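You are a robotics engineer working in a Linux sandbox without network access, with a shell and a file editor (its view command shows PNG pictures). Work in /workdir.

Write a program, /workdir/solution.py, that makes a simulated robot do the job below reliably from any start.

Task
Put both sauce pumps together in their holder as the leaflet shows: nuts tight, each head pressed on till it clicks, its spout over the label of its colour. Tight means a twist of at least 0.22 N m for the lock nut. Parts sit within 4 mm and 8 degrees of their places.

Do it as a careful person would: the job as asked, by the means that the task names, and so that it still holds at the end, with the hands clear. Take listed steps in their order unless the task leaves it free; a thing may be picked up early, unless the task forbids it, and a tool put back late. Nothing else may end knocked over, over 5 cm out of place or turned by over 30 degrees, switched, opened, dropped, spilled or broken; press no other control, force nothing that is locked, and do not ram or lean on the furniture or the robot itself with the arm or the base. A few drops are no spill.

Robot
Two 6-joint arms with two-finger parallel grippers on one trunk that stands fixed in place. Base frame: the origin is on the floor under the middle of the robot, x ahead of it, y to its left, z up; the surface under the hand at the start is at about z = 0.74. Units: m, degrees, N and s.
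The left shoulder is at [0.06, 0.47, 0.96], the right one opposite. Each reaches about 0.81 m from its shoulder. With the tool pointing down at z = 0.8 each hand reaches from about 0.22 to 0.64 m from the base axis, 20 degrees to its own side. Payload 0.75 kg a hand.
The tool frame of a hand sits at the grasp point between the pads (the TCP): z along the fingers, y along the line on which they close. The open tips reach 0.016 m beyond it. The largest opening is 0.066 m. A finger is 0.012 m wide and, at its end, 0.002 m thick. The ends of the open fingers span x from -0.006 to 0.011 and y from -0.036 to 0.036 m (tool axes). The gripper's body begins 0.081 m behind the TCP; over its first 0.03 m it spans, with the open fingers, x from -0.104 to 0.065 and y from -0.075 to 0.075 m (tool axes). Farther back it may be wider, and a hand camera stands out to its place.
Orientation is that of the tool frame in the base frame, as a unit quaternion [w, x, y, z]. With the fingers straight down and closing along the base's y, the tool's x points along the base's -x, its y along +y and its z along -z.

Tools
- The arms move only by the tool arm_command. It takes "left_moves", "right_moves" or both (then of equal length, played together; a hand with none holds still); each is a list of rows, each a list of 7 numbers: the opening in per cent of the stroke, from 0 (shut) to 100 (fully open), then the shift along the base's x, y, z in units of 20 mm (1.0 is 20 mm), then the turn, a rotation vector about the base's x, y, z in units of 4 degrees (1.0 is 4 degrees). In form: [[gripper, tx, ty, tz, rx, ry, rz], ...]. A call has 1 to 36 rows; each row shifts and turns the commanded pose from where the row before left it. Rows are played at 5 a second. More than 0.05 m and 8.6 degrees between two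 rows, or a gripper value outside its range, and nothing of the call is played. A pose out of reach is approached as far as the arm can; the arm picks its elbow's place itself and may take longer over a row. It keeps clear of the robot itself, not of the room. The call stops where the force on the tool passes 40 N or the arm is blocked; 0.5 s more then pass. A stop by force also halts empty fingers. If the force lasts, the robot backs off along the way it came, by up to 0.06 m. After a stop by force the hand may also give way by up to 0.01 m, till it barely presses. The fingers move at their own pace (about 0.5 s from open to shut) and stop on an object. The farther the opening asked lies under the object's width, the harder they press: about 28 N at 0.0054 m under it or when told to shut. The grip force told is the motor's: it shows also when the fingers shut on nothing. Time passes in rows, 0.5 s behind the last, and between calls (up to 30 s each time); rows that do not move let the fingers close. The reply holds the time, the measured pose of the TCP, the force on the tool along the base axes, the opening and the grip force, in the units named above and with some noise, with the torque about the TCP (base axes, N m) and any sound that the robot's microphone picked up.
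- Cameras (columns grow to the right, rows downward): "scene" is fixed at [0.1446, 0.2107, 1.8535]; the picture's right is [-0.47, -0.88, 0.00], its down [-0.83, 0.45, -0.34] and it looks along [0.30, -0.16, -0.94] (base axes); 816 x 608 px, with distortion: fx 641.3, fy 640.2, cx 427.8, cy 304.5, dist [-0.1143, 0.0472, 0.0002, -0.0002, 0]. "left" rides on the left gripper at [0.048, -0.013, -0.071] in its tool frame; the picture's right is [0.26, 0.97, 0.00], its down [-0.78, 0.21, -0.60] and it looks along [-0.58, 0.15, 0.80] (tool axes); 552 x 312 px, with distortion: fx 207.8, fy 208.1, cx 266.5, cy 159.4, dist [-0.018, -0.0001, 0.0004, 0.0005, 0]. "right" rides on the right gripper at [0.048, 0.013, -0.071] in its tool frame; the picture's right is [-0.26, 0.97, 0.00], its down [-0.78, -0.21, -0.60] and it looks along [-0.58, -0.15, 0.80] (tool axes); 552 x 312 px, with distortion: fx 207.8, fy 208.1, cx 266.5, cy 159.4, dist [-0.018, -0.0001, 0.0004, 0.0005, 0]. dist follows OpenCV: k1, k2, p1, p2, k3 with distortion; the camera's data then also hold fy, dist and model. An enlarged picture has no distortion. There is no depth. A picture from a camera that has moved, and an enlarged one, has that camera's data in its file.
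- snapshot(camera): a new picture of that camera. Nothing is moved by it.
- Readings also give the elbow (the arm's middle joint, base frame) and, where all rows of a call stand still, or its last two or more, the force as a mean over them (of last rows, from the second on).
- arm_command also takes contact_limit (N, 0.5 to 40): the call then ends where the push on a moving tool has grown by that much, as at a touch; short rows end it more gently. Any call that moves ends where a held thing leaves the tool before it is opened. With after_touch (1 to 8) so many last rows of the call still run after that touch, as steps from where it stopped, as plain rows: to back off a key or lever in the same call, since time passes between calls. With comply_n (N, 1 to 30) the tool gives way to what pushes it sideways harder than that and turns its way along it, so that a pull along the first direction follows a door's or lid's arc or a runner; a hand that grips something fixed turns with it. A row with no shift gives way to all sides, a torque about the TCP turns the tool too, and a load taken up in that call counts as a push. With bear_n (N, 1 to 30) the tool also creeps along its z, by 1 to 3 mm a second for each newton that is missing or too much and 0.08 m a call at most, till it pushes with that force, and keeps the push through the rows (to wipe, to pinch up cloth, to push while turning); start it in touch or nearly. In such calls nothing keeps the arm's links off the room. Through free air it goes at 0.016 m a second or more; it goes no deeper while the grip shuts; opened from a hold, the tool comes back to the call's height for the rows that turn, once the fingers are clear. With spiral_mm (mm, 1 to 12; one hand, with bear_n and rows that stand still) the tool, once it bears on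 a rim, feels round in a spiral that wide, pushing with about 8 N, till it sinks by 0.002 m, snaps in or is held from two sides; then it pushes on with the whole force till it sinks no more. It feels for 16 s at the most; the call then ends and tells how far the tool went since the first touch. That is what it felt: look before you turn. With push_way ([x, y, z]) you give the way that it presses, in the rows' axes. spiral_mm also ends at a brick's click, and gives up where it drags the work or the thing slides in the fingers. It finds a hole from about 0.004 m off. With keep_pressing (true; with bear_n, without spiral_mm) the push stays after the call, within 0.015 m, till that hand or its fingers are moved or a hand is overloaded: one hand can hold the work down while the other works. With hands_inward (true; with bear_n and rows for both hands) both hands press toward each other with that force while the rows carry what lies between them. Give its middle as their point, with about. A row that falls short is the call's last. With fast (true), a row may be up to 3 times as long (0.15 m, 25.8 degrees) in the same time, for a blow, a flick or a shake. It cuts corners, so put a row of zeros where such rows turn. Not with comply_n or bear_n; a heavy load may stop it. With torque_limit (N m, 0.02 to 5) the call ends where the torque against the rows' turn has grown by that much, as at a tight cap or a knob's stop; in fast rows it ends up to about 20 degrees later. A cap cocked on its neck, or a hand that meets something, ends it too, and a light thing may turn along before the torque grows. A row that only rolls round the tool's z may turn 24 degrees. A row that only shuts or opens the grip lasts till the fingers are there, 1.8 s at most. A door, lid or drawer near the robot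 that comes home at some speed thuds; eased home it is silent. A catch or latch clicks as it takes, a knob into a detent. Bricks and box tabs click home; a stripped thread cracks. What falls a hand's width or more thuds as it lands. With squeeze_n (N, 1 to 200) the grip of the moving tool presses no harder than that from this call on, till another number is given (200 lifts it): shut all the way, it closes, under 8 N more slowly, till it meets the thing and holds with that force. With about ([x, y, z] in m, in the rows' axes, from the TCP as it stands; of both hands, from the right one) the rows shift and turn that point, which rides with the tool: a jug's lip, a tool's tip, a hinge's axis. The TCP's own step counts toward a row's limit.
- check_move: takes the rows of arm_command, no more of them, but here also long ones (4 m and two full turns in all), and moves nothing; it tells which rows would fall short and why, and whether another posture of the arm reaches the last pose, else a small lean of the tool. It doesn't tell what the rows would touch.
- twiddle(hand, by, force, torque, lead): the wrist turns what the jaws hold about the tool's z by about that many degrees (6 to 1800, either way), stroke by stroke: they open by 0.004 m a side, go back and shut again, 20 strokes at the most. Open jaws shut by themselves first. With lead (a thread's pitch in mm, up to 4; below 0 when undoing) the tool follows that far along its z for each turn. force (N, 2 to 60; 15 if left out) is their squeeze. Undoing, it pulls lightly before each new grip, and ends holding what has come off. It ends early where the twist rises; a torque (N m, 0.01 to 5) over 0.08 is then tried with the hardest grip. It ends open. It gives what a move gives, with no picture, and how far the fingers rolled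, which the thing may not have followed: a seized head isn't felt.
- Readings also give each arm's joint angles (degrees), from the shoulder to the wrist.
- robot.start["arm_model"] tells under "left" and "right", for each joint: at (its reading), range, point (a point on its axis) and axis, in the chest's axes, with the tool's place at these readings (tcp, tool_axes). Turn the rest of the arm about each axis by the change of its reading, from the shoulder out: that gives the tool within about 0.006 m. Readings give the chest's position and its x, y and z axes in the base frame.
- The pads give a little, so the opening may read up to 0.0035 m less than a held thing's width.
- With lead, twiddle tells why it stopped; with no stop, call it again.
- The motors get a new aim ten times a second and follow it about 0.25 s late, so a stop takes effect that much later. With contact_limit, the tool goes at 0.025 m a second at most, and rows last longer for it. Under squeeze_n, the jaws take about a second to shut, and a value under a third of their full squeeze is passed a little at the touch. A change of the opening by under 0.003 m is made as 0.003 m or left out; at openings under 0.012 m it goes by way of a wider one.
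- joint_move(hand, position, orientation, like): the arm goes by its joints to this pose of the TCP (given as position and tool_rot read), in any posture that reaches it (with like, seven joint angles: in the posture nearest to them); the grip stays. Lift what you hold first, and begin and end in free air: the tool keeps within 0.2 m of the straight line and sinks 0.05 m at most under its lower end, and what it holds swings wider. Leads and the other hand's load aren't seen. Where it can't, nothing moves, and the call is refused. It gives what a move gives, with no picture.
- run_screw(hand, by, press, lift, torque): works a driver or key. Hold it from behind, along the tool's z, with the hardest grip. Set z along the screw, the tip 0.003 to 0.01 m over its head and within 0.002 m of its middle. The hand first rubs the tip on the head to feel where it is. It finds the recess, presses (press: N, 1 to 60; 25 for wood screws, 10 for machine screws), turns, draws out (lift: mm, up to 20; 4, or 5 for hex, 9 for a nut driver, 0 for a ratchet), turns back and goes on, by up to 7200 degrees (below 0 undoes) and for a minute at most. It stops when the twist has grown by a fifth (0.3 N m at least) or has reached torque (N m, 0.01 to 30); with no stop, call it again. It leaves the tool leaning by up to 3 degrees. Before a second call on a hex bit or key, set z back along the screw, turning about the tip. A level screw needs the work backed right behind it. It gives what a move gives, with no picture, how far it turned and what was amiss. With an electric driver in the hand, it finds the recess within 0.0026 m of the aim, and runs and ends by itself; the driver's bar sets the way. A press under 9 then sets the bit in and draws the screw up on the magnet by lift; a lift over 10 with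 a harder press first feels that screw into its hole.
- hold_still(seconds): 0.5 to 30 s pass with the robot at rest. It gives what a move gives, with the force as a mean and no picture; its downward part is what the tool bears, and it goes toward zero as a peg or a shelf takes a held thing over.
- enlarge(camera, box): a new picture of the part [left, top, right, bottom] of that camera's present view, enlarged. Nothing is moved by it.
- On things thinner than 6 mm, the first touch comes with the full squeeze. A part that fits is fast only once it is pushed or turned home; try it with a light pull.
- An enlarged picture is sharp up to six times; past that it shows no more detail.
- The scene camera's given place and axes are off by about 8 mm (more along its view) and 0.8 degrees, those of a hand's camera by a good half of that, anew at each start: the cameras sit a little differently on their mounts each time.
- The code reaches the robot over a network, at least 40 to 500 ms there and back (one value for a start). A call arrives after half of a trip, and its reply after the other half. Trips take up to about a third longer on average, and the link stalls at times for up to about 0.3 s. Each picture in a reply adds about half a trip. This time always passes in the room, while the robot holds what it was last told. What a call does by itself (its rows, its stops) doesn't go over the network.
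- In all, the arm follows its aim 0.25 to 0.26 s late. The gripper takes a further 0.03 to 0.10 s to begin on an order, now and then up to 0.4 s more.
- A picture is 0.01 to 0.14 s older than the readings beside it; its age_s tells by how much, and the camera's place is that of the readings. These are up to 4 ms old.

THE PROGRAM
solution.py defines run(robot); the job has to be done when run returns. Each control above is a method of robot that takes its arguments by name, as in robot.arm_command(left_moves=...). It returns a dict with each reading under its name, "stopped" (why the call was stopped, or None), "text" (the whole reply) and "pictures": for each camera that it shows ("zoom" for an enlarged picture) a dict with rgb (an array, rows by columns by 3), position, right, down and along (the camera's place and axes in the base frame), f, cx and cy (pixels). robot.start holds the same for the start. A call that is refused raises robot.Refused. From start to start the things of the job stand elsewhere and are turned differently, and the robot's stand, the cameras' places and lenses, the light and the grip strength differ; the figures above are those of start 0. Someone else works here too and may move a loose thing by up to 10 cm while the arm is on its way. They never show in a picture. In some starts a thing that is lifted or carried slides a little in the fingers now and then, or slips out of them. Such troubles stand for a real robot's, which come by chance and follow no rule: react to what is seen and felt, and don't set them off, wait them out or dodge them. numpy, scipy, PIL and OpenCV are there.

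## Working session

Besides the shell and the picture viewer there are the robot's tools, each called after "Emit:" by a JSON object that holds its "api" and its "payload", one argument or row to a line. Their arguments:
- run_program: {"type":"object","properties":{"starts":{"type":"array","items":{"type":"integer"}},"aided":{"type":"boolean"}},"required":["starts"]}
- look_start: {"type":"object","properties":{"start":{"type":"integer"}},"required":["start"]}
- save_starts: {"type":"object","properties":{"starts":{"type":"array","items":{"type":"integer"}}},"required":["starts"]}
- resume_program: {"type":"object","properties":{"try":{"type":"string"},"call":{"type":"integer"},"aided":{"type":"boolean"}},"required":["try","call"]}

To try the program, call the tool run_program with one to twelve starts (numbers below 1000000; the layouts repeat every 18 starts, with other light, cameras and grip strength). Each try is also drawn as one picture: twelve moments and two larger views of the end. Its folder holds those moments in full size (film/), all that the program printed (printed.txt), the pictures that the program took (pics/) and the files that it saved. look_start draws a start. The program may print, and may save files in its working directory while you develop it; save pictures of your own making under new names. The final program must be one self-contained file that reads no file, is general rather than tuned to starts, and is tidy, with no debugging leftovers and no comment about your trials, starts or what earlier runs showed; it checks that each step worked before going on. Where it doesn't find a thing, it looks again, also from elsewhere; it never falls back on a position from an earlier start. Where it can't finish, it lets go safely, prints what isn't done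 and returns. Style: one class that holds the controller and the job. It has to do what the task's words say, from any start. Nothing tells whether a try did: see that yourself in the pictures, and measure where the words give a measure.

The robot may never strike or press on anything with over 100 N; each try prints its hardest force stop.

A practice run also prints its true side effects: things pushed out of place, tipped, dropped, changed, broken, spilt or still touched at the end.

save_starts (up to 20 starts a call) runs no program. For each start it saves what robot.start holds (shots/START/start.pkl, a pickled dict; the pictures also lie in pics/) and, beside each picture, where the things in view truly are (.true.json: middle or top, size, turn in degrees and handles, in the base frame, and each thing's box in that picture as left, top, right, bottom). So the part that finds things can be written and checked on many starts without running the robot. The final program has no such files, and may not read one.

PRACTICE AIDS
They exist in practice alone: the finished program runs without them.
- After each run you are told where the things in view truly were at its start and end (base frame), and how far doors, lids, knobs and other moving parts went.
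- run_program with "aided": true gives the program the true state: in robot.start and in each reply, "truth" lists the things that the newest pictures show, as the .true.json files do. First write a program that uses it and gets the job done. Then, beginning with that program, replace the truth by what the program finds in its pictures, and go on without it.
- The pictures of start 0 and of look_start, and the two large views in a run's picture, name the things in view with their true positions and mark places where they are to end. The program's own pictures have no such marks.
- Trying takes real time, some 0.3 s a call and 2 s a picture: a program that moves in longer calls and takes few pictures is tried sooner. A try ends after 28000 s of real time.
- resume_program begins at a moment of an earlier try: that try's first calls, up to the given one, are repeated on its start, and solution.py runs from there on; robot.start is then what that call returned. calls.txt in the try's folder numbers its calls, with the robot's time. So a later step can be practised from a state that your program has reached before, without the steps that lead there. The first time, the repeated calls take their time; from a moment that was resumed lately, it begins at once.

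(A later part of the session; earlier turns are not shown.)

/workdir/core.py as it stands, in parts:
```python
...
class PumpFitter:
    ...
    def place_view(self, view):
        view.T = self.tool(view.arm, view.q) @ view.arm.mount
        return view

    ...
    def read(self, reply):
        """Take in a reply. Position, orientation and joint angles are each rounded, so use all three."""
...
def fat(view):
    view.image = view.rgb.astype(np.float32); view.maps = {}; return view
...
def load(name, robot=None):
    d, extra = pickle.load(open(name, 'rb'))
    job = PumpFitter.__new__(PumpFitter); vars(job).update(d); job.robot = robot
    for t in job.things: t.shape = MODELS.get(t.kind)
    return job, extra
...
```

Emit:
{"api": "run_program", "payload": {
  "starts": [600,601,602,603,604,605,606,607,608,609],
  "aided": true
}}

```text
start 600: the program ran to its end; ended at 467 s after 166 calls; force stops 0; side effects: none; picture: runs/045_start600/film.png
truly, at the start (base frame, m): sauce pump holder middle [0.401, -0.01, 0.787], turned -167.0 degrees; square sauce jar middle [0.53, 0.39, 0.8], turned 65.0 degrees; jar cover middle [0.353, 0.396, 0.76], turned -175.0 degrees; pump barrel middle [0.535, -0.191, 0.808], turned -90.0 degrees; pump plunger middle [0.535, -0.326, 0.795], turned -90.0 degrees; return spring middle [0.46, -0.191, 0.775], turned -90.0 degrees; valve ball middle [0.39, -0.191, 0.753], turned -90.0 degrees; portion collar middle [0.315, -0.191, 0.752], turned -90.0 degrees; square sauce jar middle [0.523, 0.258, 0.8], turned -85.0 degrees; jar cover middle [0.336, 0.248, 0.76], turned 111.0 degrees; pump barrel middle [0.535, -0.256, 0.808], turned -90.0 degrees; pump plunger middle [0.517, -0.369, 0.795], turned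 146.0 degrees; return spring middle [0.46, -0.256, 0.775], turned -90.0 degrees; valve ball middle [0.39, -0.256, 0.753], turned -90.0 degrees; portion collar middle [0.315, -0.256, 0.752], turned -90.0 degrees; lock nut middle [0.45, -0.313, 0.757], turned -90.0 degrees
truly, at the end (base frame, m): sauce pump holder middle [0.401, -0.01, 0.787], turned -167.0 degrees; square sauce jar middle [0.53, 0.39, 0.8], turned 65.0 degrees; jar cover middle [0.353, 0.396, 0.76], turned -175.0 degrees; pump barrel middle [0.347, -0.381, 0.808], turned -30.0 degrees; pump plunger middle [0.535, -0.326, 0.795], turned -90.0 degrees; return spring middle [0.46, -0.191, 0.775], turned -90.0 degrees; valve ball middle [0.39, -0.191, 0.753], turned -90.0 degrees; portion collar middle [0.315, -0.191, 0.752], turned -90.0 degrees; square sauce jar middle [0.523, 0.258, 0.8], turned -85.0 degrees; jar cover middle [0.336, 0.248, 0.76], turned 111.0 degrees; pump barrel middle [0.42, 0.298, 0.808], turned -46.0 degrees; pump plunger middle [0.517, -0.369, 0.795], turned 146.0 degrees; return spring middle [0.46, -0.256, 0.775], turned -90.0 degrees; valve ball middle [0.39, -0.256, 0.753], turned -90.0 degrees; portion collar middle [0.315, -0.256, 0.752], turned -90.0 degrees; lock nut middle [0.45, -0.313, 0.757], turned -90.0 degrees
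Setting in the barrel: dropped on purpose.
recovered barrel
Setting in the barrel: dropped on purpose.
recovered barrel

start 601: the program ran to its end; ended at 482 s after 190 calls; force stops 0; side effects: none; picture: runs/045_start601/film.png
truly, at the start (base frame, m): sauce pump holder middle [0.389, -0.001, 0.787], turned -165.0 degrees; square sauce jar middle [0.501, 0.383, 0.8], turned -93.0 degrees; jar cover middle [0.378, 0.379, 0.76], turned -161.0 degrees; pump barrel middle [0.535, -0.191, 0.808], turned -90.0 degrees; pump plunger middle [0.535, -0.326, 0.795], turned -90.0 degrees; return spring middle [0.46, -0.191, 0.775], turned -90.0 degrees; valve ball middle [0.39, -0.191, 0.753], turned -90.0 degrees; portion collar middle [0.315, -0.191, 0.752], turned -90.0 degrees; square sauce jar middle [0.515, 0.244, 0.8], turned 35.0 degrees; jar cover middle [0.345, 0.254, 0.76], turned -93.0 degrees; pump barrel middle [0.535, -0.256, 0.808], turned -90.0 degrees; pump plunger middle [0.558, -0.473, 0.79], turned -131.0 degrees; return spring middle [0.46, -0.256, 0.775], turned -90.0 degrees; valve ball middle [0.39, -0.256, 0.753], turned -90.0 degrees; portion collar middle [0.315, -0.256, 0.752], turned -90.0 degrees; lock nut middle [0.45, -0.313, 0.757], turned -90.0 degrees
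truly, at the end (base frame, m): sauce pump holder middle [0.389, -0.001, 0.787], turned -165.0 degrees; square sauce jar middle [0.501, 0.383, 0.8], turned -93.0 degrees; jar cover middle [0.378, 0.379, 0.76], turned -161.0 degrees; pump barrel middle [0.346, -0.378, 0.808], turned -179.0 degrees; pump plunger middle [0.535, -0.326, 0.795], turned -90.0 degrees; return spring middle [0.46, -0.191, 0.775], turned -90.0 degrees; valve ball middle [0.39, -0.191, 0.753], turned -90.0 degrees; portion collar middle [0.315, -0.191, 0.752], turned -90.0 degrees; square sauce jar middle [0.515, 0.244, 0.8], turned 35.0 degrees; jar cover middle [0.345, 0.254, 0.76], turned -93.0 degrees; pump barrel middle [0.414, 0.222, 0.808], turned -135.0 degrees; pump plunger middle [0.558, -0.473, 0.79], turned -131.0 degrees; return spring middle [0.459, -0.255, 0.775], turned -94.0 degrees; valve ball middle [0.39, -0.256, 0.753], turned -90.0 degrees; portion collar middle [0.315, -0.256, 0.752], turned -90.0 degrees; lock nut middle [0.446, -0.317, 0.757], turned -92.0 degrees
Setting in the barrel: dropped on purpose.
Setting in the barrel: the barrel is not where it was.
recovered barrel
Setting in the barrel: dropped on purpose.
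recovered barrel

start 602: the program ran to its end; ended at 442 s after 166 calls; force stops 0; side effects: none; picture: runs/045_start602/film.png
truly, at the start (base frame, m): sauce pump holder middle [0.453, 0.017, 0.787], turned 107.0 degrees; square sauce jar middle [0.54, 0.416, 0.8], turned -157.0 degrees; jar cover middle [0.403, 0.424, 0.76], turned -95.0 degrees; pump barrel middle [0.535, -0.191, 0.808], turned -90.0 degrees; pump plunger middle [0.477, -0.481, 0.79], turned -144.0 degrees; return spring middle [0.46, -0.191, 0.775], turned -90.0 degrees; valve ball middle [0.39, -0.191, 0.753], turned -90.0 degrees; portion collar middle [0.315, -0.191, 0.752], turned -90.0 degrees; square sauce jar middle [0.54, 0.276, 0.8], turned -95.0 degrees; jar cover middle [0.391, 0.289, 0.76], turned -95.0 degrees; pump barrel middle [0.535, -0.256, 0.808], turned -90.0 degrees; pump plunger middle [0.558, -0.409, 0.795], turned 45.0 degrees; return spring middle [0.46, -0.256, 0.775], turned -90.0 degrees; valve ball middle [0.39, -0.256, 0.753], turned -90.0 degrees; portion collar middle [0.315, -0.256, 0.752], turned -90.0 degrees; lock nut middle [0.45, -0.313, 0.757], turned -90.0 degrees
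truly, at the end (base frame, m): sauce pump holder middle [0.453, 0.017, 0.787], turned 107.0 degrees; square sauce jar middle [0.54, 0.416, 0.8], turned -157.0 degrees; jar cover middle [0.403, 0.424, 0.76], turned -95.0 degrees; pump barrel middle [0.351, -0.382, 0.808], turned -29.0 degrees; pump plunger middle [0.477, -0.481, 0.79], turned -144.0 degrees; return spring middle [0.46, -0.191, 0.775], turned -90.0 degrees; valve ball middle [0.39, -0.191, 0.753], turned -90.0 degrees; portion collar middle [0.315, -0.191, 0.752], turned -90.0 degrees; square sauce jar middle [0.54, 0.276, 0.8], turned -95.0 degrees; jar cover middle [0.391, 0.289, 0.76], turned -95.0 degrees; pump barrel middle [0.296, 0.159, 0.758], turned -31.0 degrees; pump plunger middle [0.558, -0.409, 0.795], turned 45.0 degrees; return spring middle [0.46, -0.256, 0.775], turned -90.0 degrees; valve ball middle [0.39, -0.256, 0.753], turned -90.0 degrees; portion collar middle [0.315, -0.256, 0.752], turned -90.0 degrees; lock nut middle [0.45, -0.313, 0.757], turned -90.0 degrees
Setting in the barrel: dropped on purpose.
recovered barrel
Setting in the barrel: dropped on purpose.
recovered barrel

start 603: the program ran to its end; ended at 595 s after 239 calls; force stops 0; side effects: none; picture: runs/045_start603/film.png
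truly, at the start (base frame, m): sauce pump holder middle [0.391, 0.008, 0.787], turned -101.0 degrees; square sauce jar middle [0.579, 0.407, 0.8], turned -16.0 degrees; jar cover middle [0.396, 0.384, 0.76], turned 179.0 degrees; pump barrel middle [0.535, -0.191, 0.808], turned -90.0 degrees; pump plunger middle [0.57, -0.402, 0.795], turned 145.0 degrees; return spring middle [0.46, -0.191, 0.775], turned -90.0 degrees; valve ball middle [0.39, -0.191, 0.753], turned -90.0 degrees; portion collar middle [0.315, -0.191, 0.752], turned -90.0 degrees; square sauce jar middle [0.554, 0.271, 0.8], turned -89.0 degrees; jar cover middle [0.404, 0.267, 0.76], turned -89.0 degrees; pump barrel middle [0.535, -0.256, 0.808], turned -90.0 degrees; pump plunger middle [0.527, -0.472, 0.79], turned -105.0 degrees; return spring middle [0.46, -0.256, 0.775], turned -90.0 degrees; valve ball middle [0.39, -0.256, 0.753], turned -90.0 degrees; portion collar middle [0.315, -0.256, 0.752], turned -90.0 degrees; lock nut middle [0.45, -0.313, 0.757], turned -90.0 degrees
truly, at the end (base frame, m): sauce pump holder middle [0.391, 0.008, 0.787], turned -101.0 degrees; square sauce jar middle [0.579, 0.407, 0.8], turned -16.0 degrees; jar cover middle [0.396, 0.384, 0.76], turned 179.0 degrees; pump barrel middle [0.346, -0.384, 0.808], turned -30.0 degrees; pump plunger middle [0.57, -0.402, 0.795], turned 145.0 degrees; return spring middle [0.461, -0.191, 0.775], turned -78.0 degrees; valve ball middle [0.39, -0.191, 0.753], turned -90.0 degrees; portion collar middle [0.315, -0.191, 0.752], turned -90.0 degrees; square sauce jar middle [0.554, 0.271, 0.8], turned -89.0 degrees; jar cover middle [0.404, 0.267, 0.76], turned -89.0 degrees; pump barrel middle [0.47, -0.22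, 0.767], turned -93.0 degrees; pump plunger middle [0.527, -0.472, 0.79], turned -105.0 degrees; return spring middle [0.46, -0.256, 0.775], turned -90.0 degrees; valve ball middle [0.39, -0.256, 0.753], turned -90.0 degrees; portion collar middle [0.315, -0.256, 0.752], turned -90.0 degrees; lock nut middle [0.45, -0.313, 0.757], turned -90.0 degrees
Setting in the barrel: dropped on purpose.
recovered barrel
FAILED barrel

start 604: the program ran to its end; ended at 393 s after 165 calls; force stops 0; side effects: none; picture: runs/045_start604/film.png
truly, at the start (base frame, m): sauce pump holder middle [0.476, 0.02, 0.787], turned 97.0 degrees; square sauce jar middle [0.505, 0.425, 0.8], turned -48.0 degrees; jar cover middle [0.365, 0.421, 0.76], turned -84.0 degrees; pump barrel middle [0.535, -0.191, 0.808], turned -90.0 degrees; pump plunger middle [0.572, -0.33, 0.795], turned 150.0 degrees; return spring middle [0.46, -0.191, 0.775], turned -90.0 degrees; valve ball middle [0.39, -0.191, 0.753], turned -90.0 degrees; portion collar middle [0.315, -0.191, 0.752], turned -90.0 degrees; square sauce jar middle [0.528, 0.3, 0.8], turned -84.0 degrees; jar cover middle [0.378, 0.285, 0.76], turned -84.0 degrees; pump barrel middle [0.535, -0.256, 0.808], turned -90.0 degrees; pump plunger middle [0.54, -0.451, 0.79], turned -81.0 degrees; return spring middle [0.46, -0.256, 0.775], turned -90.0 degrees; valve ball middle [0.39, -0.256, 0.753], turned -90.0 degrees; portion collar middle [0.315, -0.256, 0.752], turned -90.0 degrees; lock nut middle [0.45, -0.313, 0.757], turned -90.0 degrees
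truly, at the end (base frame, m): sauce pump holder middle [0.476, 0.02, 0.787], turned 97.0 degrees; square sauce jar middle [0.505, 0.425, 0.8], turned -48.0 degrees; jar cover middle [0.365, 0.421, 0.76], turned -84.0 degrees; pump barrel middle [0.35, -0.383, 0.808], turned -31.0 degrees; pump plunger middle [0.573, -0.339, 0.795], turned 149.0 degrees; return spring middle [0.46, -0.191, 0.775], turned -90.0 degrees; valve ball middle [0.39, -0.191, 0.753], turned -90.0 degrees; portion collar middle [0.315, -0.191, 0.752], turned -90.0 degrees; square sauce jar middle [0.528, 0.3, 0.8], turned -84.0 degrees; jar cover middle [0.377, 0.287, 0.76], turned -82.0 degrees; pump barrel middle [0.418, 0.194, 0.8], turned 169.0 degrees; pump plunger middle [0.54, -0.451, 0.79], turned -81.0 degrees; return spring middle [0.46, -0.256, 0.775], turned -90.0 degrees; valve ball middle [0.39, -0.256, 0.753], turned -90.0 degrees; portion collar middle [0.315, -0.256, 0.752], turned -90.0 degrees; lock nut middle [0.45, -0.313, 0.757], turned -90.0 degrees
Setting in the barrel: dropped on purpose.
recovered barrel
Setting in the barrel: dropped on purpose.
recovered barrel

start 605: the program ran to its end; ended at 426 s after 80 calls; force stops 0; side effects: none; picture: runs/045_start605/film.png
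truly, at the start (base frame, m): sauce pump holder middle [0.502, 0.069, 0.787], turned -88.0 degrees; square sauce jar middle [0.506, 0.494, 0.8], turned 54.0 degrees; jar cover middle [0.377, 0.458, 0.76], turned -94.0 degrees; pump barrel middle [0.585, -0.141, 0.808], turned -90.0 degrees; pump plunger middle [0.556, -0.284, 0.795], turned 41.0 degrees; return spring middle [0.51, -0.141, 0.775], turned -90.0 degrees; valve ball middle [0.44, -0.141, 0.753], turned -90.0 degrees; portion collar middle [0.365, -0.141, 0.752], turned -90.0 degrees; square sauce jar middle [0.586, 0.35, 0.8], turned -133.0 degrees; jar cover middle [0.42, 0.341, 0.76], turned -85.0 degrees; pump barrel middle [0.585, -0.206, 0.808], turned -90.0 degrees; pump plunger middle [0.611, -0.415, 0.79], turned -63.0 degrees; return spring middle [0.51, -0.206, 0.775], turned -90.0 degrees; valve ball middle [0.44, -0.206, 0.753], turned -90.0 degrees; portion collar middle [0.365, -0.206, 0.752], turned -90.0 degrees; lock nut middle [0.5, -0.263, 0.757], turned -90.0 degrees
truly, at the end (base frame, m): sauce pump holder middle [0.502, 0.069, 0.787], turned -88.0 degrees; square sauce jar middle [0.506, 0.494, 0.8], turned 54.0 degrees; jar cover middle [0.377, 0.458, 0.76], turned -94.0 degrees; pump barrel middle [0.585, -0.141, 0.808], turned -90.0 degrees; pump plunger middle [0.556, -0.284, 0.795], turned 41.0 degrees; return spring middle [0.51, -0.141, 0.775], turned -90.0 degrees; valve ball middle [0.44, -0.141, 0.753], turned -90.0 degrees; portion collar middle [0.365, -0.141, 0.752], turned -90.0 degrees; square sauce jar middle [0.586, 0.35, 0.8], turned -133.0 degrees; jar cover middle [0.42, 0.341, 0.76], turned -85.0 degrees; pump barrel middle [0.585, -0.206, 0.808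], turned -90.0 degrees; pump plunger middle [0.611, -0.415, 0.79], turned -63.0 degrees; return spring middle [0.51, -0.206, 0.775], turned -90.0 degrees; valve ball middle [0.44, -0.206, 0.753], turned -90.0 degrees; portion collar middle [0.365, -0.206, 0.752], turned -90.0 degrees; lock nut middle [0.5, -0.263, 0.757], turned -90.0 degrees
Setting in the barrel: the barrel is out of reach.
Setting in the barrel: the barrel is out of reach.
Setting in the barrel: the barrel is out of reach.
Setting in the barrel: the barrel is out of reach.
Setting in the barrel: the barrel is out of reach.
Setting in the barrel: the barrel is out of reach.
Setting in the barrel: the barrel is out of reach.
Setting in the barrel: the barrel is out of reach.
Setting in the barrel: the barrel is out of reach.
Setting in the barrel: the barrel is out of reach.
FAILED barrel
Setting in the barrel: the barrel is out of reach.
Setting in the barrel: the barrel is out of reach.
Setting in the barrel: the barrel is out of reach.
Setting in the barrel: the barrel is out of reach.
Setting in the barrel: the barrel is out of reach.
Setting in the barrel: the barrel is out of reach.
Setting in the barrel: the barrel is out of reach.
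Setting in the barrel: the barrel is out of reach.
Setting in the barrel: the barrel is out of reach.
Setting in the barrel: the barrel is out of reach.
FAILED barrel

start 606: the program ran to its end; ended at 1112 s after 466 calls; force stops 0; side effects: none; picture: runs/045_start606/film.png
truly, at the start (base frame, m): sauce pump holder middle [0.483, 0.066, 0.787], turned 24.0 degrees; square sauce jar middle [0.54, 0.449, 0.8], turned -85.0 degrees; jar cover middle [0.391, 0.434, 0.76], turned -85.0 degrees; pump barrel middle [0.535, -0.141, 0.808], turned -90.0 degrees; pump plunger middle [0.52, -0.315, 0.795], turned 79.0 degrees; return spring middle [0.46, -0.141, 0.775], turned -90.0 degrees; valve ball middle [0.39, -0.141, 0.753], turned -90.0 degrees; portion collar middle [0.315, -0.141, 0.752], turned -90.0 degrees; square sauce jar middle [0.57, 0.344, 0.8], turned 1.0 degrees; jar cover middle [0.404, 0.299, 0.76], turned -85.0 degrees; pump barrel middle [0.535, -0.206, 0.808], turned -90.0 degrees; pump plunger middle [0.561, -0.368, 0.795], turned 163.0 degrees; return spring middle [0.46, -0.206, 0.775], turned -90.0 degrees; valve ball middle [0.39, -0.206, 0.753], turned -90.0 degrees; portion collar middle [0.315, -0.206, 0.752], turned -90.0 degrees; lock nut middle [0.45, -0.263, 0.757], turned -90.0 degrees
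truly, at the end (base frame, m): sauce pump holder middle [0.483, 0.066, 0.787], turned 24.0 degrees; square sauce jar middle [0.54, 0.449, 0.8], turned -85.0 degrees; jar cover middle [0.391, 0.434, 0.76], turned -85.0 degrees; pump barrel middle [0.484, -0.3, 0.763], turned 177.0 degrees; pump plunger middle [0.53, -0.313, 0.795], turned 75.0 degrees; return spring middle [0.46, -0.14, 0.775], turned -98.0 degrees; valve ball middle [0.39, -0.141, 0.753], turned -90.0 degrees; portion collar middle [0.315, -0.141, 0.752], turned -90.0 degrees; square sauce jar middle [0.506, 0.322, 0.8], turned 2.0 degrees; jar cover middle [0.404, 0.299, 0.76], turned -85.0 degrees; pump barrel middle [0.41, -0.176, 0.763], turned -82.0 degrees; pump plunger middle [0.561, -0.368, 0.795], turned 163.0 degrees; return spring middle [0.46, -0.206, 0.775], turned -90.0 degrees; valve ball middle [0.39, -0.206, 0.753], turned -90.0 degrees; portion collar middle [0.315, -0.206, 0.752], turned -90.0 degrees; lock nut middle [0.441, -0.262, 0.757], turned -88.0 degrees
Setting in the barrel: dropped on purpose.
Setting in the barrel: the barrel is not where it was.
Setting in the barrel: the barrel is not where it was.
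recovered barrel
FAILED barrel

start 607: the program ran to its end; ended at 547 s after 212 calls; force stops 0; side effects: none; picture: runs/045_start607/film.png
truly, at the start (base frame, m): sauce pump holder middle [0.472, -0.049, 0.787], turned 84.0 degrees; square sauce jar middle [0.549, 0.363, 0.8], turned -87.0 degrees; jar cover middle [0.399, 0.356, 0.76], turned -87.0 degrees; pump barrel middle [0.535, -0.241, 0.808], turned -90.0 degrees; pump plunger middle [0.568, -0.427, 0.795], turned 22.0 degrees; return spring middle [0.46, -0.241, 0.775], turned -90.0 degrees; valve ball middle [0.39, -0.241, 0.753], turned -90.0 degrees; portion collar middle [0.315, -0.241, 0.752], turned -90.0 degrees; square sauce jar middle [0.545, 0.245, 0.8], turned -10.0 degrees; jar cover middle [0.374, 0.222, 0.76], turned 18.0 degrees; pump barrel middle [0.535, -0.306, 0.808], turned -90.0 degrees; pump plunger middle [0.496, -0.523, 0.79], turned -19.0 degrees; return spring middle [0.46, -0.306, 0.775], turned -90.0 degrees; valve ball middle [0.39, -0.306, 0.753], turned -90.0 degrees; portion collar middle [0.315, -0.306, 0.752], turned -90.0 degrees; lock nut middle [0.45, -0.363, 0.757], turned -90.0 degrees
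truly, at the end (base frame, m): sauce pump holder middle [0.472, -0.049, 0.787], turned 84.0 degrees; square sauce jar middle [0.549, 0.363, 0.8], turned -87.0 degrees; jar cover middle [0.399, 0.356, 0.76], turned -87.0 degrees; pump barrel middle [0.983, -0.293, 0.758], turned -55.0 degrees; pump plunger middle [0.568, -0.427, 0.795], turned 22.0 degrees; return spring middle [0.46, -0.241, 0.775], turned -90.0 degrees; valve ball middle [0.39, -0.241, 0.753], turned -90.0 degrees; portion collar middle [0.315, -0.241, 0.752], turned -90.0 degrees; square sauce jar middle [0.545, 0.245, 0.8], turned -10.0 degrees; jar cover middle [0.374, 0.222, 0.76], turned 18.0 degrees; pump barrel middle [0.344, -0.222, 0.808], turned -60.0 degrees; pump plunger middle [0.496, -0.523, 0.79], turned -19.0 degrees; return spring middle [0.46, -0.306, 0.775], turned -90.0 degrees; valve ball middle [0.39, -0.306, 0.753], turned -90.0 degrees; portion collar middle [0.315, -0.306, 0.752], turned -90.0 degrees; lock nut middle [0.45, -0.363, 0.757], turned -90.0 degrees
Setting in the barrel: dropped on purpose.
recovered barrel
FAILED barrel

start 608: the program ran to its end; ended at 554 s after 212 calls; force stops 0; side effects: none; picture: runs/045_start608/film.png
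truly, at the start (base frame, m): sauce pump holder middle [0.438, 0.016, 0.787], turned 92.0 degrees; square sauce jar middle [0.58, 0.394, 0.8], turned 163.0 degrees; jar cover middle [0.372, 0.436, 0.76], turned -5.0 degrees; pump barrel middle [0.535, -0.191, 0.808], turned -90.0 degrees; return spring middle [0.46, -0.191, 0.775], turned -90.0 degrees; valve ball middle [0.39, -0.191, 0.753], turned -90.0 degrees; portion collar middle [0.315, -0.191, 0.752], turned -90.0 degrees; square sauce jar middle [0.535, 0.266, 0.8], turned -95.0 degrees; jar cover middle [0.386, 0.279, 0.76], turned -95.0 degrees; pump barrel middle [0.535, -0.256, 0.808], turned -90.0 degrees; pump plunger middle [0.565, -0.483, 0.79], turned 123.0 degrees; return spring middle [0.46, -0.256, 0.775], turned -90.0 degrees; valve ball middle [0.39, -0.256, 0.753], turned -90.0 degrees; portion collar middle [0.315, -0.256, 0.752], turned -90.0 degrees; lock nut middle [0.45, -0.313, 0.757], turned -90.0 degrees; red pump head middle [0.338, -0.321, 0.758], turned -90.0 degrees
truly, at the end (base frame, m): sauce pump holder middle [0.438, 0.016, 0.787], turned 92.0 degrees; square sauce jar middle [0.58, 0.394, 0.8], turned 163.0 degrees; jar cover middle [0.372, 0.436, 0.76], turned -5.0 degrees; pump barrel middle [0.344, -0.385, 0.808], turned -30.0 degrees; pump plunger middle [0.507, -0.462, 0.79], turned -3.0 degrees; return spring middle [0.46, -0.191, 0.775], turned -92.0 degrees; valve ball middle [0.39, -0.191, 0.753], turned -90.0 degrees; portion collar middle [0.315, -0.191, 0.752], turned -90.0 degrees; square sauce jar middle [0.535, 0.266, 0.8], turned -95.0 degrees; jar cover middle [0.386, 0.279, 0.76], turned -95.0 degrees; pump barrel middle [0.524, -0.223, 0.771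], turned -92.0 degrees; pump plunger middle [0.565, -0.483, 0.79], turned 123.0 degrees; return spring middle [0.46, -0.256, 0.775], turned -90.0 degrees; valve ball middle [0.39, -0.256, 0.753], turned -90.0 degrees; portion collar middle [0.315, -0.256, 0.752], turned -90.0 degrees; lock nut middle [0.45, -0.313, 0.757], turned -90.0 degrees
Setting in the barrel: dropped on purpose.
recovered barrel
Setting in the barrel: the barrel is not where it was.
Setting in the barrel: the barrel is not where it was.
FAILED barrel

start 609: the program ran to its end; ended at 362 s after 145 calls; force stops 0; side effects: sp barrel0 on the floor; picture: runs/045_start609/film.png
truly, at the start (base frame, m): sauce pump holder middle [0.496, 0.062, 0.787], turned 84.0 degrees; square sauce jar middle [0.55, 0.437, 0.8], turned -90.0 degrees; jar cover middle [0.399, 0.446, 0.76], turned -159.0 degrees; pump barrel middle [0.585, -0.141, 0.808], turned -90.0 degrees; pump plunger middle [0.616, -0.292, 0.795], turned 86.0 degrees; return spring middle [0.51, -0.141, 0.775], turned -90.0 degrees; valve ball middle [0.44, -0.141, 0.753], turned -90.0 degrees; portion collar middle [0.365, -0.141, 0.752], turned -90.0 degrees; square sauce jar middle [0.528, 0.327, 0.8], turned 179.0 degrees; jar cover middle [0.4, 0.301, 0.76], turned -90.0 degrees; pump barrel middle [0.585, -0.206, 0.808], turned -90.0 degrees; pump plunger middle [0.591, -0.421, 0.79], turned 158.0 degrees; return spring middle [0.51, -0.206, 0.775], turned -90.0 degrees; valve ball middle [0.44, -0.206, 0.753], turned -90.0 degrees; portion collar middle [0.365, -0.206, 0.752], turned -90.0 degrees; lock nut middle [0.5, -0.263, 0.757], turned -90.0 degrees
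truly, at the end (base frame, m): sauce pump holder middle [0.496, 0.062, 0.787], turned 84.0 degrees; square sauce jar middle [0.55, 0.437, 0.8], turned -90.0 degrees; jar cover middle [0.399, 0.446, 0.76], turned -159.0 degrees; pump barrel middle [0.03, -0.324, 0.018], turned 59.0 degrees; pump plunger middle [0.616, -0.292, 0.795], turned 86.0 degrees; return spring middle [0.51, -0.141, 0.775], turned -90.0 degrees; valve ball middle [0.44, -0.141, 0.753], turned -90.0 degrees; portion collar middle [0.365, -0.141, 0.752], turned -90.0 degrees; square sauce jar middle [0.528, 0.327, 0.8], turned 179.0 degrees; jar cover middle [0.4, 0.301, 0.76], turned -90.0 degrees; pump barrel middle [0.357, -0.23, 0.772], turned -10.0 degrees; pump plunger middle [0.591, -0.421, 0.79], turned 158.0 degrees; return spring middle [0.51, -0.206, 0.775], turned -90.0 degrees; valve ball middle [0.44, -0.206, 0.753], turned -90.0 degrees; portion collar middle [0.365, -0.206, 0.752], turned -90.0 degrees; lock nut middle [0.5, -0.263, 0.757], turned -90.0 degrees
Setting in the barrel: dropped on purpose.
recovered barrel
Setting in the barrel: dropped on purpose.
recovered barrel
```

```bash
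cd /workdir; for s in 603 606 608; do echo "=== $s"; sed -n '/mark before0/,$p' runs/045_start$s/log.txt | grep -v "^barrel\|colour\|   look" | cut -c1-170 | head -70; done
```

```text
=== 603
== mark before0 call 40 t 70 01:33:26 cpu 22 rss 259
  hold cost 1.0 right
  shut 0.0359 24.9 [ 1.16  0.7   0.69  0.06 -0.06  0.01]
HEARD 52 None ['heard: thud'] 0.0659 0.0659
SPILL barrel [ 554.89 -237.97  867.49] d 0.005 up 0.085
TROUBLE dropped on purpose
   truth pump barrel [0.535, -0.191, 0.808] -90.0 0 [0.745, 0.871]
   truth pump barrel [0.47, -0.22, 0.767] -93.0 92 [0.739, 0.796]
  examine [] [ 600.1  -342.8   750.14] 2 T[-65 150 -5 y-90 t0 z0.745]
  examine [] [ 600.09 -342.7   753.14] 2 T[-65 150 -8 y-90 t0 z0.745]
  examine [0.51 0.54] [ 603.74 -279.46  763.8 ] 86 T[-65 151 40 y-90 t0 z0.745]
  examine [] [ 600.1  -342.8   750.14] 2 T[-65 150 -5 y-90 t0 z0.745]
  examine [] [ 600.09 -342.7   753.14] 2 T[-65 150 -8 y-90 t0 z0.745]
  examine [0.47 0.48] [ 596.41 -405.08  768.  ] 90 T[-65 151 40 y-90 t0 z0.745]
  examine [0.47] [ 505.24 -287.25  746.32] 4 T[-35 62 -42 y-93 t92 z0.739]
  examine [0.4] [ 505.25 -287.02  749.31] 4 T[-35 62 -45 y-93 t92 z0.739]
  examine [0.53 0.43] [ 501.06 -348.68  766.8 ] 92 T[-35 66 2 y-93 t92 z0.739]
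  examine [0.47] [ 505.24 -287.25  746.32] 4 T[-35 62 -42 y-93 t92 z0.739]
  examine [0.4] [ 505.25 -287.02  749.31] 4 T[-35 62 -45 y-93 t92 z0.739]
  examine [0.34 0.41] [ 509.52 -223.43  757.29] 83 T[-35 66 2 y-93 t92 z0.739]
  examine [] [ 494.79 -287.91  742.99] 3 T[-25 65 -39 y-93 t92 z0.739]
  examine [] [ 494.79 -287.75  745.99] 3 T[-25 64 -42 y-93 t92 z0.739]
  examine [0.48 0.45] [ 491.7  -349.84  762.14] 91 T[-25 67 6 y-93 t92 z0.739]
  examine [] [ 494.79 -287.91  742.99] 3 T[-25 65 -39 y-93 t92 z0.739]
  examine [] [ 494.79 -287.75  745.99] 3 T[-25 64 -42 y-93 t92 z0.739]
  examine [0.42 0.36] [ 497.91 -224.28  755.34] 85 T[-25 67 6 y-93 t92 z0.739]
   truth pump barrel [0.535, -0.191, 0.808] -90.0 0 [0.745, 0.871]
   truth pump barrel [0.47, -0.22, 0.767] -93.0 92 [0.739, 0.796]
  examine [0.54 0.52] [707.45 111.08 737.59] 19 T[-181 -321 11 y-90 t0 z0.745]
  examine [0.64 0.58] [707.   118.49 740.07] 30 T[-198 -326 13 y-90 t0 z0.745]
  examine [0.56 0.55] [647.27 117.1  761.1 ] 96 T[-175 -308 53 y-90 t0 z0.745]
  examine [0.54 0.52] [707.45 111.08 737.59] 19 T[-181 -321 11 y-90 t0 z0.745]
  examine [0.64 0.58] [707.   118.49 740.07] 30 T[-198 -326 13 y-90 t0 z0.745]
  examine [] [771.96 114.42 743.9 ] 80 T[-175 -308 53 y-90 t0 z0.745]
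  examine [0.54 0.56] [748.1  433.16 741.9 ] 0 T[-213 -624 3 y-90 t0 z0.745]
  examine [0.52 0.56] [748.11 433.16 744.9 ] 0 T[-213 -624 0 y-90 t0 z0.745]
  examine [0.58 0.62] [681.9  429.68 760.28] 70 T[-206 -629 27 y-90 t0 z0.745]
  examine [0.54 0.56] [748.1  433.16 741.9 ] 0 T[-213 -624 3 y-90 t0 z0.745]
  examine [0.52 0.56] [748.11 433.16 744.9 ] 0 T[-213 -624 0 y-90 t0 z0.745]
  examine [] [811.06 433.16 757.65] 88 T[-213 -624 48 y-90 t0 z0.745]
  examine [0.46 0.53] [741.32 425.35 742.46] 0 T[-206 -616 3 y-90 t0 z0.745]
  examine [0.54 0.62] [741.93 425.52 745.51] 7 T[-214 -613 -0 y-90 t0 z0.745]
  examine [0.58 0.49] [678.37 425.36 758.24] 88 T[-206 -616 47 y-90 t0 z0.745]
  examine [0.46 0.53] [741.32 425.35 742.46] 0 T[-206 -616 3 y-90 t0 z0.745]
  examine [0.54 0.62] [741.93 425.52 745.51] 7 T[-214 -613 -0 y-90 t0 z0.745]
  examine [] [804.27 425.36 758.22] 88 T[-206 -616 47 y-90 t0 z0.745]
  examine [0.51 0.57] [735.62 435.18 744.23] 11 T[-211 -621 2 y-90 t0 z0.745]
  examine [0.61 0.54] [734.57 438.63 749.07] 19 T[-220 -625 -1 y-90 t0 z0.745]
  examine [0.55 0.58] [676.15 433.42 770.14] 97 T[-204 -625 46 y-90 t0 z0.745]
  examine [0.51 0.57] [735.62 435.18 744.23] 11 T[-211 -621 2 y-90 t0 z0.745]
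  examine [0.61 0.54] [734.57 438.63 749.07] 19 T[-220 -625 -1 y-90 t0 z0.745]
  examine [0.56] [800.31 434.24 749.3 ] 78 T[-204 -625 46 y-90 t0 z0.745]
  hold cost 1.0 right
  shut 0.0363 25.1 [-0.55 -1.56 -1.25 -0.18  0.29  0.2 ]
HOLDING right barrel usual
== mark before1 call 155 t 380 01:55:17 cpu 412 rss 259
   truth pump barrel [0.346, -0.384, 0.808] -30.0 0 [0.745, 0.871]
   truth pump barrel [0.47, -0.22, 0.767] -93.0 92 [0.739, 0.796]
  examine [0.44 0.5 ] [ 501.5  -295.03  736.14] 11 T[-33 63 -31 y-93 t92 z0.739]
  examine [0.37 0.4 ] [ 501.56 -294.47  739.09] 11 T[-33 63 -34 y-93 t92 z0.739]
  examine [0.5  0.44] [ 496.47 -353.65  763.52] 99 T[-32 72 13 y-93 t92 z0.739]
  examine [0.44 0.5 ] [ 501.5  -295.03  736.14] 11 T[-33 63 -31 y-93 t92 z0.739]
  examine [0.37 0.4 ] [ 501.56 -294.47  739.09] 11 T[-33 63 -34 y-93 t92 z0.739]
  examine [0.48 0.38] [ 507.09 -230.48  739.74] 77 T[-32 72 13 y-93 t92 z0.739]
  examine [0.28 0.35] [ 501.32 -291.93  736.98] 11 T[-31 60 -32 y-93 t92 z0.739]
  examine [0.48 0.4 ] [ 501.3  -291.39  739.93] 11 T[-31 60 -35 y-93 t92 z0.739]
  examine [0.42 0.35] [ 499.78 -350.93  763.96] 98 T[-31 69 12 y-93 t92 z0.739]
  examine [0.28 0.35] [ 501.32 -291.93  736.98] 11 T[-31 60 -32 y-93 t92 z0.739]
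  examine [0.48 0.4 ] [ 501.3  -291.39  739.93] 11 T[-31 60 -35 y-93 t92 z0.739]
  examine [0.49 0.37] [ 502.6  -227.18  741.01] 77 T[-31 69 12 y-93 t92 z0.739]
=== 606
== mark before0 call 40 t 61 01:33:43 cpu 21 rss 259
  hold cost 0.9 right
  shut 0.0366 28.0 [-0.74 -0.81 -0.09 -0.1   0.31 -0.27]
HEARD 51 None ['heard: thud'] 0.066 0.0654
SPILL barrel [ 503.35 -154.93  846.29] d 0.063 up 0.066
TROUBLE dropped on purpose
   truth pump barrel [0.521, -0.146, 0.809] -89.0 16 [0.742, 0.877]
   truth pump barrel [0.41, -0.176, 0.763] -82.0 88 [0.735, 0.791]
  examine [0.44 0.4 ] [439.52 -63.77 744.31] 17 T[64 -89 5 y-89 t16 z0.742]
  examine [0.51 0.47] [440.35 -63.46 747.17] 17 T[63 -89 2 y-89 t16 z0.742]
  examine [0.56 0.52] [383.46 -61.19 776.89] 104 T[-35 -114 1 y-82 t88 z0.735]
  examine [0.44 0.4 ] [439.52 -63.77 744.31] 17 T[64 -89 5 y-89 t16 z0.742]
  examine [0.51 0.47] [440.35 -63.46 747.17] 17 T[63 -89 2 y-89 t16 z0.742]
  examine [0.68] [506.93 -69.62 739.47] 72 T[-38 -96 4 y-82 t88 z0.735]
  examine [0.38 0.4 ] [428.16 -73.26 740.  ] 0 T[-18 -103 -40 y-82 t88 z0.735]
  examine [0.52 0.49] [428.16 -73.25 743.  ] 0 T[-18 -103 -43 y-82 t88 z0.735]
  examine [0.5  0.66] [365.43 -74.89 753.24] 98 T[-15 -84 19 y-82 t88 z0.735]
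  examine [0.38 0.4 ] [428.16 -73.26 740.  ] 0 T[-18 -103 -40 y-82 t88 z0.735]
  examine [0.52 0.49] [428.16 -73.25 743.  ] 0 T[-18 -103 -43 y-82 t88 z0.735]
  examine [0.49] [491.11 -73.24 755.75] 88 T[-18 -103 5 y-82 t88 z0.735]
  examine [0.44 0.38] [424.76 -80.9  740.78] 4 T[-18 -99 -41 y-82 t88 z0.735]
  examine [0.5  0.48] [424.89 -80.71 743.77] 4 T[-18 -99 -44 y-82 t88 z0.735]
  examine [0.55 0.63] [363.93 -80.4  759.75] 98 T[-14 -79 12 y-82 t88 z0.735]
  examine [0.44 0.38] [424.76 -80.9  740.78] 4 T[-18 -99 -41 y-82 t88 z0.735]
  examine [0.5  0.48] [424.89 -80.71 743.77] 4 T[-18 -99 -44 y-82 t88 z0.735]
  examine [0.45] [488.35 -80.   753.69] 85 T[-16 -96 4 y-82 t88 z0.735]
  examine [0.39 0.41] [480.51 -48.15 741.12] 0 T[40 -98 5 y-89 t16 z0.742]
  examine [0.53 0.45] [480.51 -48.15 744.12] 0 T[40 -98 2 y-89 t16 z0.742]
  examine [0.53 0.66] [417.34 -41.56 757.95] 84 T[44 -124 44 y-89 t16 z0.742]
  examine [0.39 0.41] [480.51 -48.15 741.12] 0 T[40 -98 5 y-89 t16 z0.742]
  examine [0.53 0.45] [480.51 -48.15 744.12] 0 T[40 -98 2 y-89 t16 z0.742]
  examine [0.43] [543.47 -48.16 756.83] 88 T[40 -98 50 y-89 t16 z0.742]
   truth pump barrel [0.521, -0.146, 0.809] -89.0 16 [0.742, 0.877]
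   truth pump barrel [0.41, -0.176, 0.763] -82.0 88 [0.735, 0.791]
  examine [0.54 0.56] [674.82 147.05 733.66] 14 T[-168 -297 14 y-89 t16 z0.742]
  examine [0.6  0.66] [673.03 145.21 737.43] 22 T[-175 -294 13 y-89 t16 z0.742]
  examine [0.59 0.56] [617.14 148.86 763.35] 101 T[-158 -294 58 y-89 t16 z0.742]
  examine [0.54 0.56] [674.82 147.05 733.66] 14 T[-168 -297 14 y-89 t16 z0.742]
  examine [0.6  0.66] [673.03 145.21 737.43] 22 T[-175 -294 13 y-89 t16 z0.742]
  examine [0.41] [739.7  147.37 734.6 ] 75 T[-158 -294 58 y-89 t16 z0.742]
  examine [0.41 0.42] [ 732.36 -509.49  741.53] 9 T[-220 368 5 y-89 t16 z0.742]
  examine [0.39 0.41] [ 732.79 -509.69  744.49] 9 T[-221 368 2 y-89 t16 z0.742]
  examine [0.42 0.44] [ 672.25 -510.77  765.94] 96 T[-214 365 49 y-89 t16 z0.742]
  examine [0.41 0.42] [ 732.36 -509.49  741.53] 9 T[-220 368 5 y-89 t16 z0.742]
  examine [0.39 0.41] [ 732.79 -509.69  744.49] 9 T[-221 368 2 y-89 t16 z0.742]
  examine [0.58] [ 796.9  -510.29  748.27] 80 T[-214 365 49 y-89 t16 z0.742]
  examine [] [666.3  165.44 747.88] 2 T[-145 -310 -2 y-89 t16 z0.742]
  examine [] [666.29 165.36 750.88] 2 T[-145 -310 -5 y-89 t16 z0.742]
  examine [0.45 0.43] [675.58 227.23 765.41] 89 T[-145 -311 43 y-89 t16 z0.742]
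  examine [] [666.3  165.44 747.88] 2 T[-145 -310 -2 y-89 t16 z0.742]
  examine [] [666.29 165.36 750.88] 2 T[-145 -310 -5 y-89 t16 z0.742]
  examine [0.4  0.56] [656.9  102.78 761.89] 86 T[-145 -311 43 y-89 t16 z0.742]
  examine [0.45 0.46] [746.4  103.44 742.95] 0 T[-225 -249 3 y-89 t16 z0.742]
  examine [0.56 0.55] [746.4  103.44 745.95] 0 T[-225 -249 0 y-89 t16 z0.742]
  examine [0.63 0.53] [684.57 106.76 763.73] 92 T[-225 -268 47 y-89 t16 z0.742]
  examine [0.45 0.46] [746.4  103.44 742.95] 0 T[-225 -249 3 y-89 t16 z0.742]
  examine [0.56 0.55] [746.4  103.44 745.95] 0 T[-225 -249 0 y-89 t16 z0.742]
  examine [] [809.36 103.45 758.68] 88 T[-225 -249 48 y-89 t16 z0.742]
  hold cost 0.9 right
TROUBLE the barrel is not where it was
   truth pump barrel [0.521, -0.146, 0.809] -89.0 16 [0.742, 0.877]
   truth pump barrel [0.41, -0.176, 0.763] -82.0 88 [0.735, 0.791]
  examine [0.63 0.46] [ 508.8  -153.84  744.68] 0 T[13 8 1 y-89 t16 z0.742]
  examine [0.74 0.69] [ 527.79 -145.46  748.34] 13 T[6 5 -1 y-89 t16 z0.742]
  examine [0.62 0.36] [ 456.64 -154.44  765.25] 67 T[7 1 19 y-89 t16 z0.742]
  examine [0.63 0.46] [ 508.8  -153.84  744.68] 0 T[13 8 1 y-89 t16 z0.742]
  examine [0.74 0.69] [ 527.79 -145.46  748.34] 13 T[6 5 -1 y-89 t16 z0.742]
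  examine [0.55] [ 573.83 -153.63  760.7 ] 88 T[10 8 46 y-89 t16 z0.742]
   truth pump barrel [0.521, -0.146, 0.809] -89.0 16 [0.742, 0.877]
   truth pump barrel [0.41, -0.176, 0.763] -82.0 88 [0.735, 0.791]
=== 608
== mark before0 call 40 t 68 01:32:52 cpu 21 rss 260
  hold cost 0.2 right
  shut 0.0363 29.0 [-0.28 -0.3  -0.27 -0.11  0.03 -0.06]
HEARD 51 None ['heard: thud'] 0.066 0.066
SPILL barrel [ 585.68 -240.34  851.36] d 0.044 up 0.072
TROUBLE dropped on purpose
   truth pump barrel [0.535, -0.191, 0.808] -90.0 0 [0.745, 0.871]
   truth pump barrel [0.524, -0.223, 0.771] -92.0 95 [0.738, 0.804]
  examine [0.39 0.34] [ 536.34 -219.96  742.63] 7 T[7 29 3 y-90 t0 z0.745]
  examine [0.44 0.41] [ 535.95 -219.96  745.61] 7 T[7 29 -0 y-90 t0 z0.745]
  examine [0.86 0.92] [ 591.68 -220.1   777.56] 96 T[-5 -3 -0 y-92 t95 z0.738]
  examine [0.39 0.34] [ 536.34 -219.96  742.63] 7 T[7 29 3 y-90 t0 z0.745]
  examine [0.44 0.41] [ 535.95 -219.96  745.61] 7 T[7 29 -0 y-90 t0 z0.745]
  examine [0.57 0.53] [ 471.88 -219.7   750.1 ] 80 T[-10 -3 10 y-92 t95 z0.738]
  hold cost 0.1 right
  shut 0.0369 29.0 [-0.5  -0.29  0.18 -0.01  0.08  0.  ]
HOLDING right barrel usual
== mark before1 call 93 t 229 01:37:01 cpu 69 rss 260
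  hold cost 100.0 right
  hold cost 100.0 left
  meeting 216 cost 0.8
  spare hold right 0.49736648905486164 [0.   0.   0.04] 0
TROUBLE the barrel is not where it was
   truth pump barrel [0.344, -0.385, 0.808] -30.0 0 [0.745, 0.871]
   truth pump barrel [0.524, -0.223, 0.771] -92.0 95 [0.738, 0.804]
  examine [0.44] [ 507.55 -149.95  737.39] 1 T[17 -72 -29 y-92 t95 z0.738]
  examine [0.46] [ 507.54 -149.99  740.39] 1 T[17 -72 -32 y-92 t95 z0.738]
  examine [0.4  0.76] [494.87 -88.63 756.07] 101 T[28 -73 27 y-92 t95 z0.738]
  examine [0.44] [ 507.55 -149.95  737.39] 1 T[17 -72 -29 y-92 t95 z0.738]
  examine [0.46] [ 507.54 -149.99  740.39] 1 T[17 -72 -32 y-92 t95 z0.738]
  examine [0.43 0.44] [ 506.66 -213.13  752.19] 87 T[16 -73 15 y-92 t95 z0.738]
  examine [0.31] [ 503.14 -288.79  745.27] 4 T[21 61 -37 y-92 t95 z0.738]
  examine [0.37] [ 503.14 -288.56  748.26] 4 T[21 61 -40 y-92 t95 z0.738]
  examine [0.49 0.41] [ 502.83 -350.34  765.82] 92 T[21 64 7 y-92 t95 z0.738]
  examine [0.31] [ 503.14 -288.79  745.27] 4 T[21 61 -37 y-92 t95 z0.738]
  examine [0.37] [ 503.14 -288.56  748.26] 4 T[21 61 -40 y-92 t95 z0.738]
  examine [0.46 0.32] [ 503.44 -224.81  756.17] 83 T[21 64 7 y-92 t95 z0.738]
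  examine [0.41] [ 528.35 -219.14  747.58] 3 T[-1 -4 -40 y-92 t95 z0.738]
  examine [0.36] [ 528.21 -219.14  750.57] 3 T[-1 -4 -43 y-92 t95 z0.738]
  examine [0.51 0.56] [ 464.73 -220.03  760.33] 85 T[-3 -4 5 y-92 t95 z0.738]
  examine [0.41] [ 528.35 -219.14  747.58] 3 T[-1 -4 -40 y-92 t95 z0.738]
  examine [0.36] [ 528.21 -219.14  750.57] 3 T[-1 -4 -43 y-92 t95 z0.738]
  examine [0.81 1.  ] [ 591.98 -219.21  777.35] 96 T[-5 -4 0 y-92 t95 z0.738]
  hold cost 100.0 right
  hold cost 100.0 left
  meeting 216 cost 0.8
  spare hold right 0.7074190063648603 [0.   0.   0.04] 0
TROUBLE the barrel is not where it was
   truth pump barrel [0.344, -0.385, 0.808] -30.0 0 [0.745, 0.871]
   truth pump barrel [0.524, -0.223, 0.771] -92.0 95 [0.738, 0.804]
  examine [0.34] [ 535.19 -220.63  743.29] 3 T[-14 -2 -35 y-92 t95 z0.738]
  examine [0.33] [ 535.35 -220.62  746.28] 3 T[-15 -2 -38 y-92 t95 z0.738]
  examine [0.54 0.61] [ 479.43 -211.34  754.66] 94 T[-18 -20 20 y-92 t95 z0.738]
  examine [0.34] [ 535.19 -220.63  743.29] 3 T[-14 -2 -35 y-92 t95 z0.738]
  examine [0.33] [ 535.35 -220.62  746.28] 3 T[-15 -2 -38 y-92 t95 z0.738]
  examine [0.68 0.  ] [ 596.16 -220.51  759.61] 94 T[-9 -2 16 y-92 t95 z0.738]
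  examine [0.31 0.24] [ 720.39 -294.19  748.94] 21 T[-219 74 -37 y-92 t95 z0.738]
  examine [0.39 0.32] [ 721.45 -294.33  751.74] 21 T[-220 74 -40 y-92 t95 z0.738]
  examine [0.3  0.26] [ 667.11 -295.34  785.97] 108 T[-203 72 5 y-92 t95 z0.738]
  examine [0.31 0.24] [ 720.39 -294.19  748.94] 21 T[-219 74 -37 y-92 t95 z0.738]
  examine [0.39 0.32] [ 721.45 -294.33  751.74] 21 T[-220 74 -40 y-92 t95 z0.738]
  examine [0.22 0.33] [ 784.84 -294.49  741.38] 67 T[-203 72 5 y-92 t95 z0.738]
   truth pump barrel [0.344, -0.385, 0.808] -30.0 0 [0.745, 0.871]
   truth pump barrel [0.524, -0.223, 0.771] -92.0 95 [0.738, 0.804]
  examine [0.47] [681.63 393.45 741.42] 3 T[-159 -619 -33 y-92 t95 z0.738]
  examine [0.69] [671.96 401.   751.17] 9 T[-156 -618 -42 y-92 t95 z0.738]
  examine [0.49 0.56] [660.17 335.23 760.42] 91 T[-158 -617 11 y-92 t95 z0.738]
  examine [0.47] [681.63 393.45 741.42] 3 T[-159 -619 -33 y-92 t95 z0.738]
  examine [0.69] [671.96 401.   751.17] 9 T[-156 -618 -42 y-92 t95 z0.738]
  examine [0.6  0.38] [707.18 455.41 751.84] 91 T[-167 -618 20 y-92 t95 z0.738]
```

```bash
cd /workdir && ls runs/045_start60[368]/survey*; cat > t21.py <<'EOF'
import sys, os
os.chdir('/workdir'); exec(open('core.py').read())
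job, e = load(sys.argv[1])
views = [job.place_view(fat(v)) for v in e['views']]
ims = [cv2.resize(v.image.astype(np.uint8), None, fx=1.3, fy=1.3, interpolation=cv2.INTER_CUBIC)[::-1, ::-1, ::-1] for v in views[:8]]
cv2.imwrite('v/a.png', np.vstack([np.hstack(ims[i:i+2]) for i in range(0, 8, 2)]))
print([t for t in e['truth'] if t['name'] == 'pump barrel'])
EOF
python3 t21.py $(ls runs/045_start603/survey* | head -1)
```

```text
runs/045_start603/survey073.pkl
runs/045_start603/survey120.pkl
runs/045_start603/survey172.pkl
runs/045_start603/survey219.pkl
runs/045_start606/survey072.pkl
runs/045_start606/survey123.pkl
runs/045_start606/survey162.pkl
runs/045_start606/survey183.pkl
runs/045_start606/survey234.pkl
runs/045_start606/survey273.pkl
runs/045_start606/survey294.pkl
runs/045_start606/survey345.pkl
runs/045_start606/survey395.pkl
runs/045_start606/survey446.pkl
runs/045_start608/survey072.pkl
runs/045_start608/survey115.pkl
runs/045_start608/survey149.pkl
runs/045_start608/survey192.pkl
[{'name': 'pump barrel', 'centre': [0.535, -0.191, 0.808], 'size': [0.041, 0.041, 0.126], 'yaw': -90.0, 'tilt': 0, 'foot_top_z': [0.745, 0.871]}, {'name': 'pump barrel', 'centre': [0.47, -0.22, 0.767], 'size': [0.041, 0.041, 0.126], 'yaw': -93.0, 'tilt': 92, 'foot_top_z': [0.739, 0.796]}]
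```

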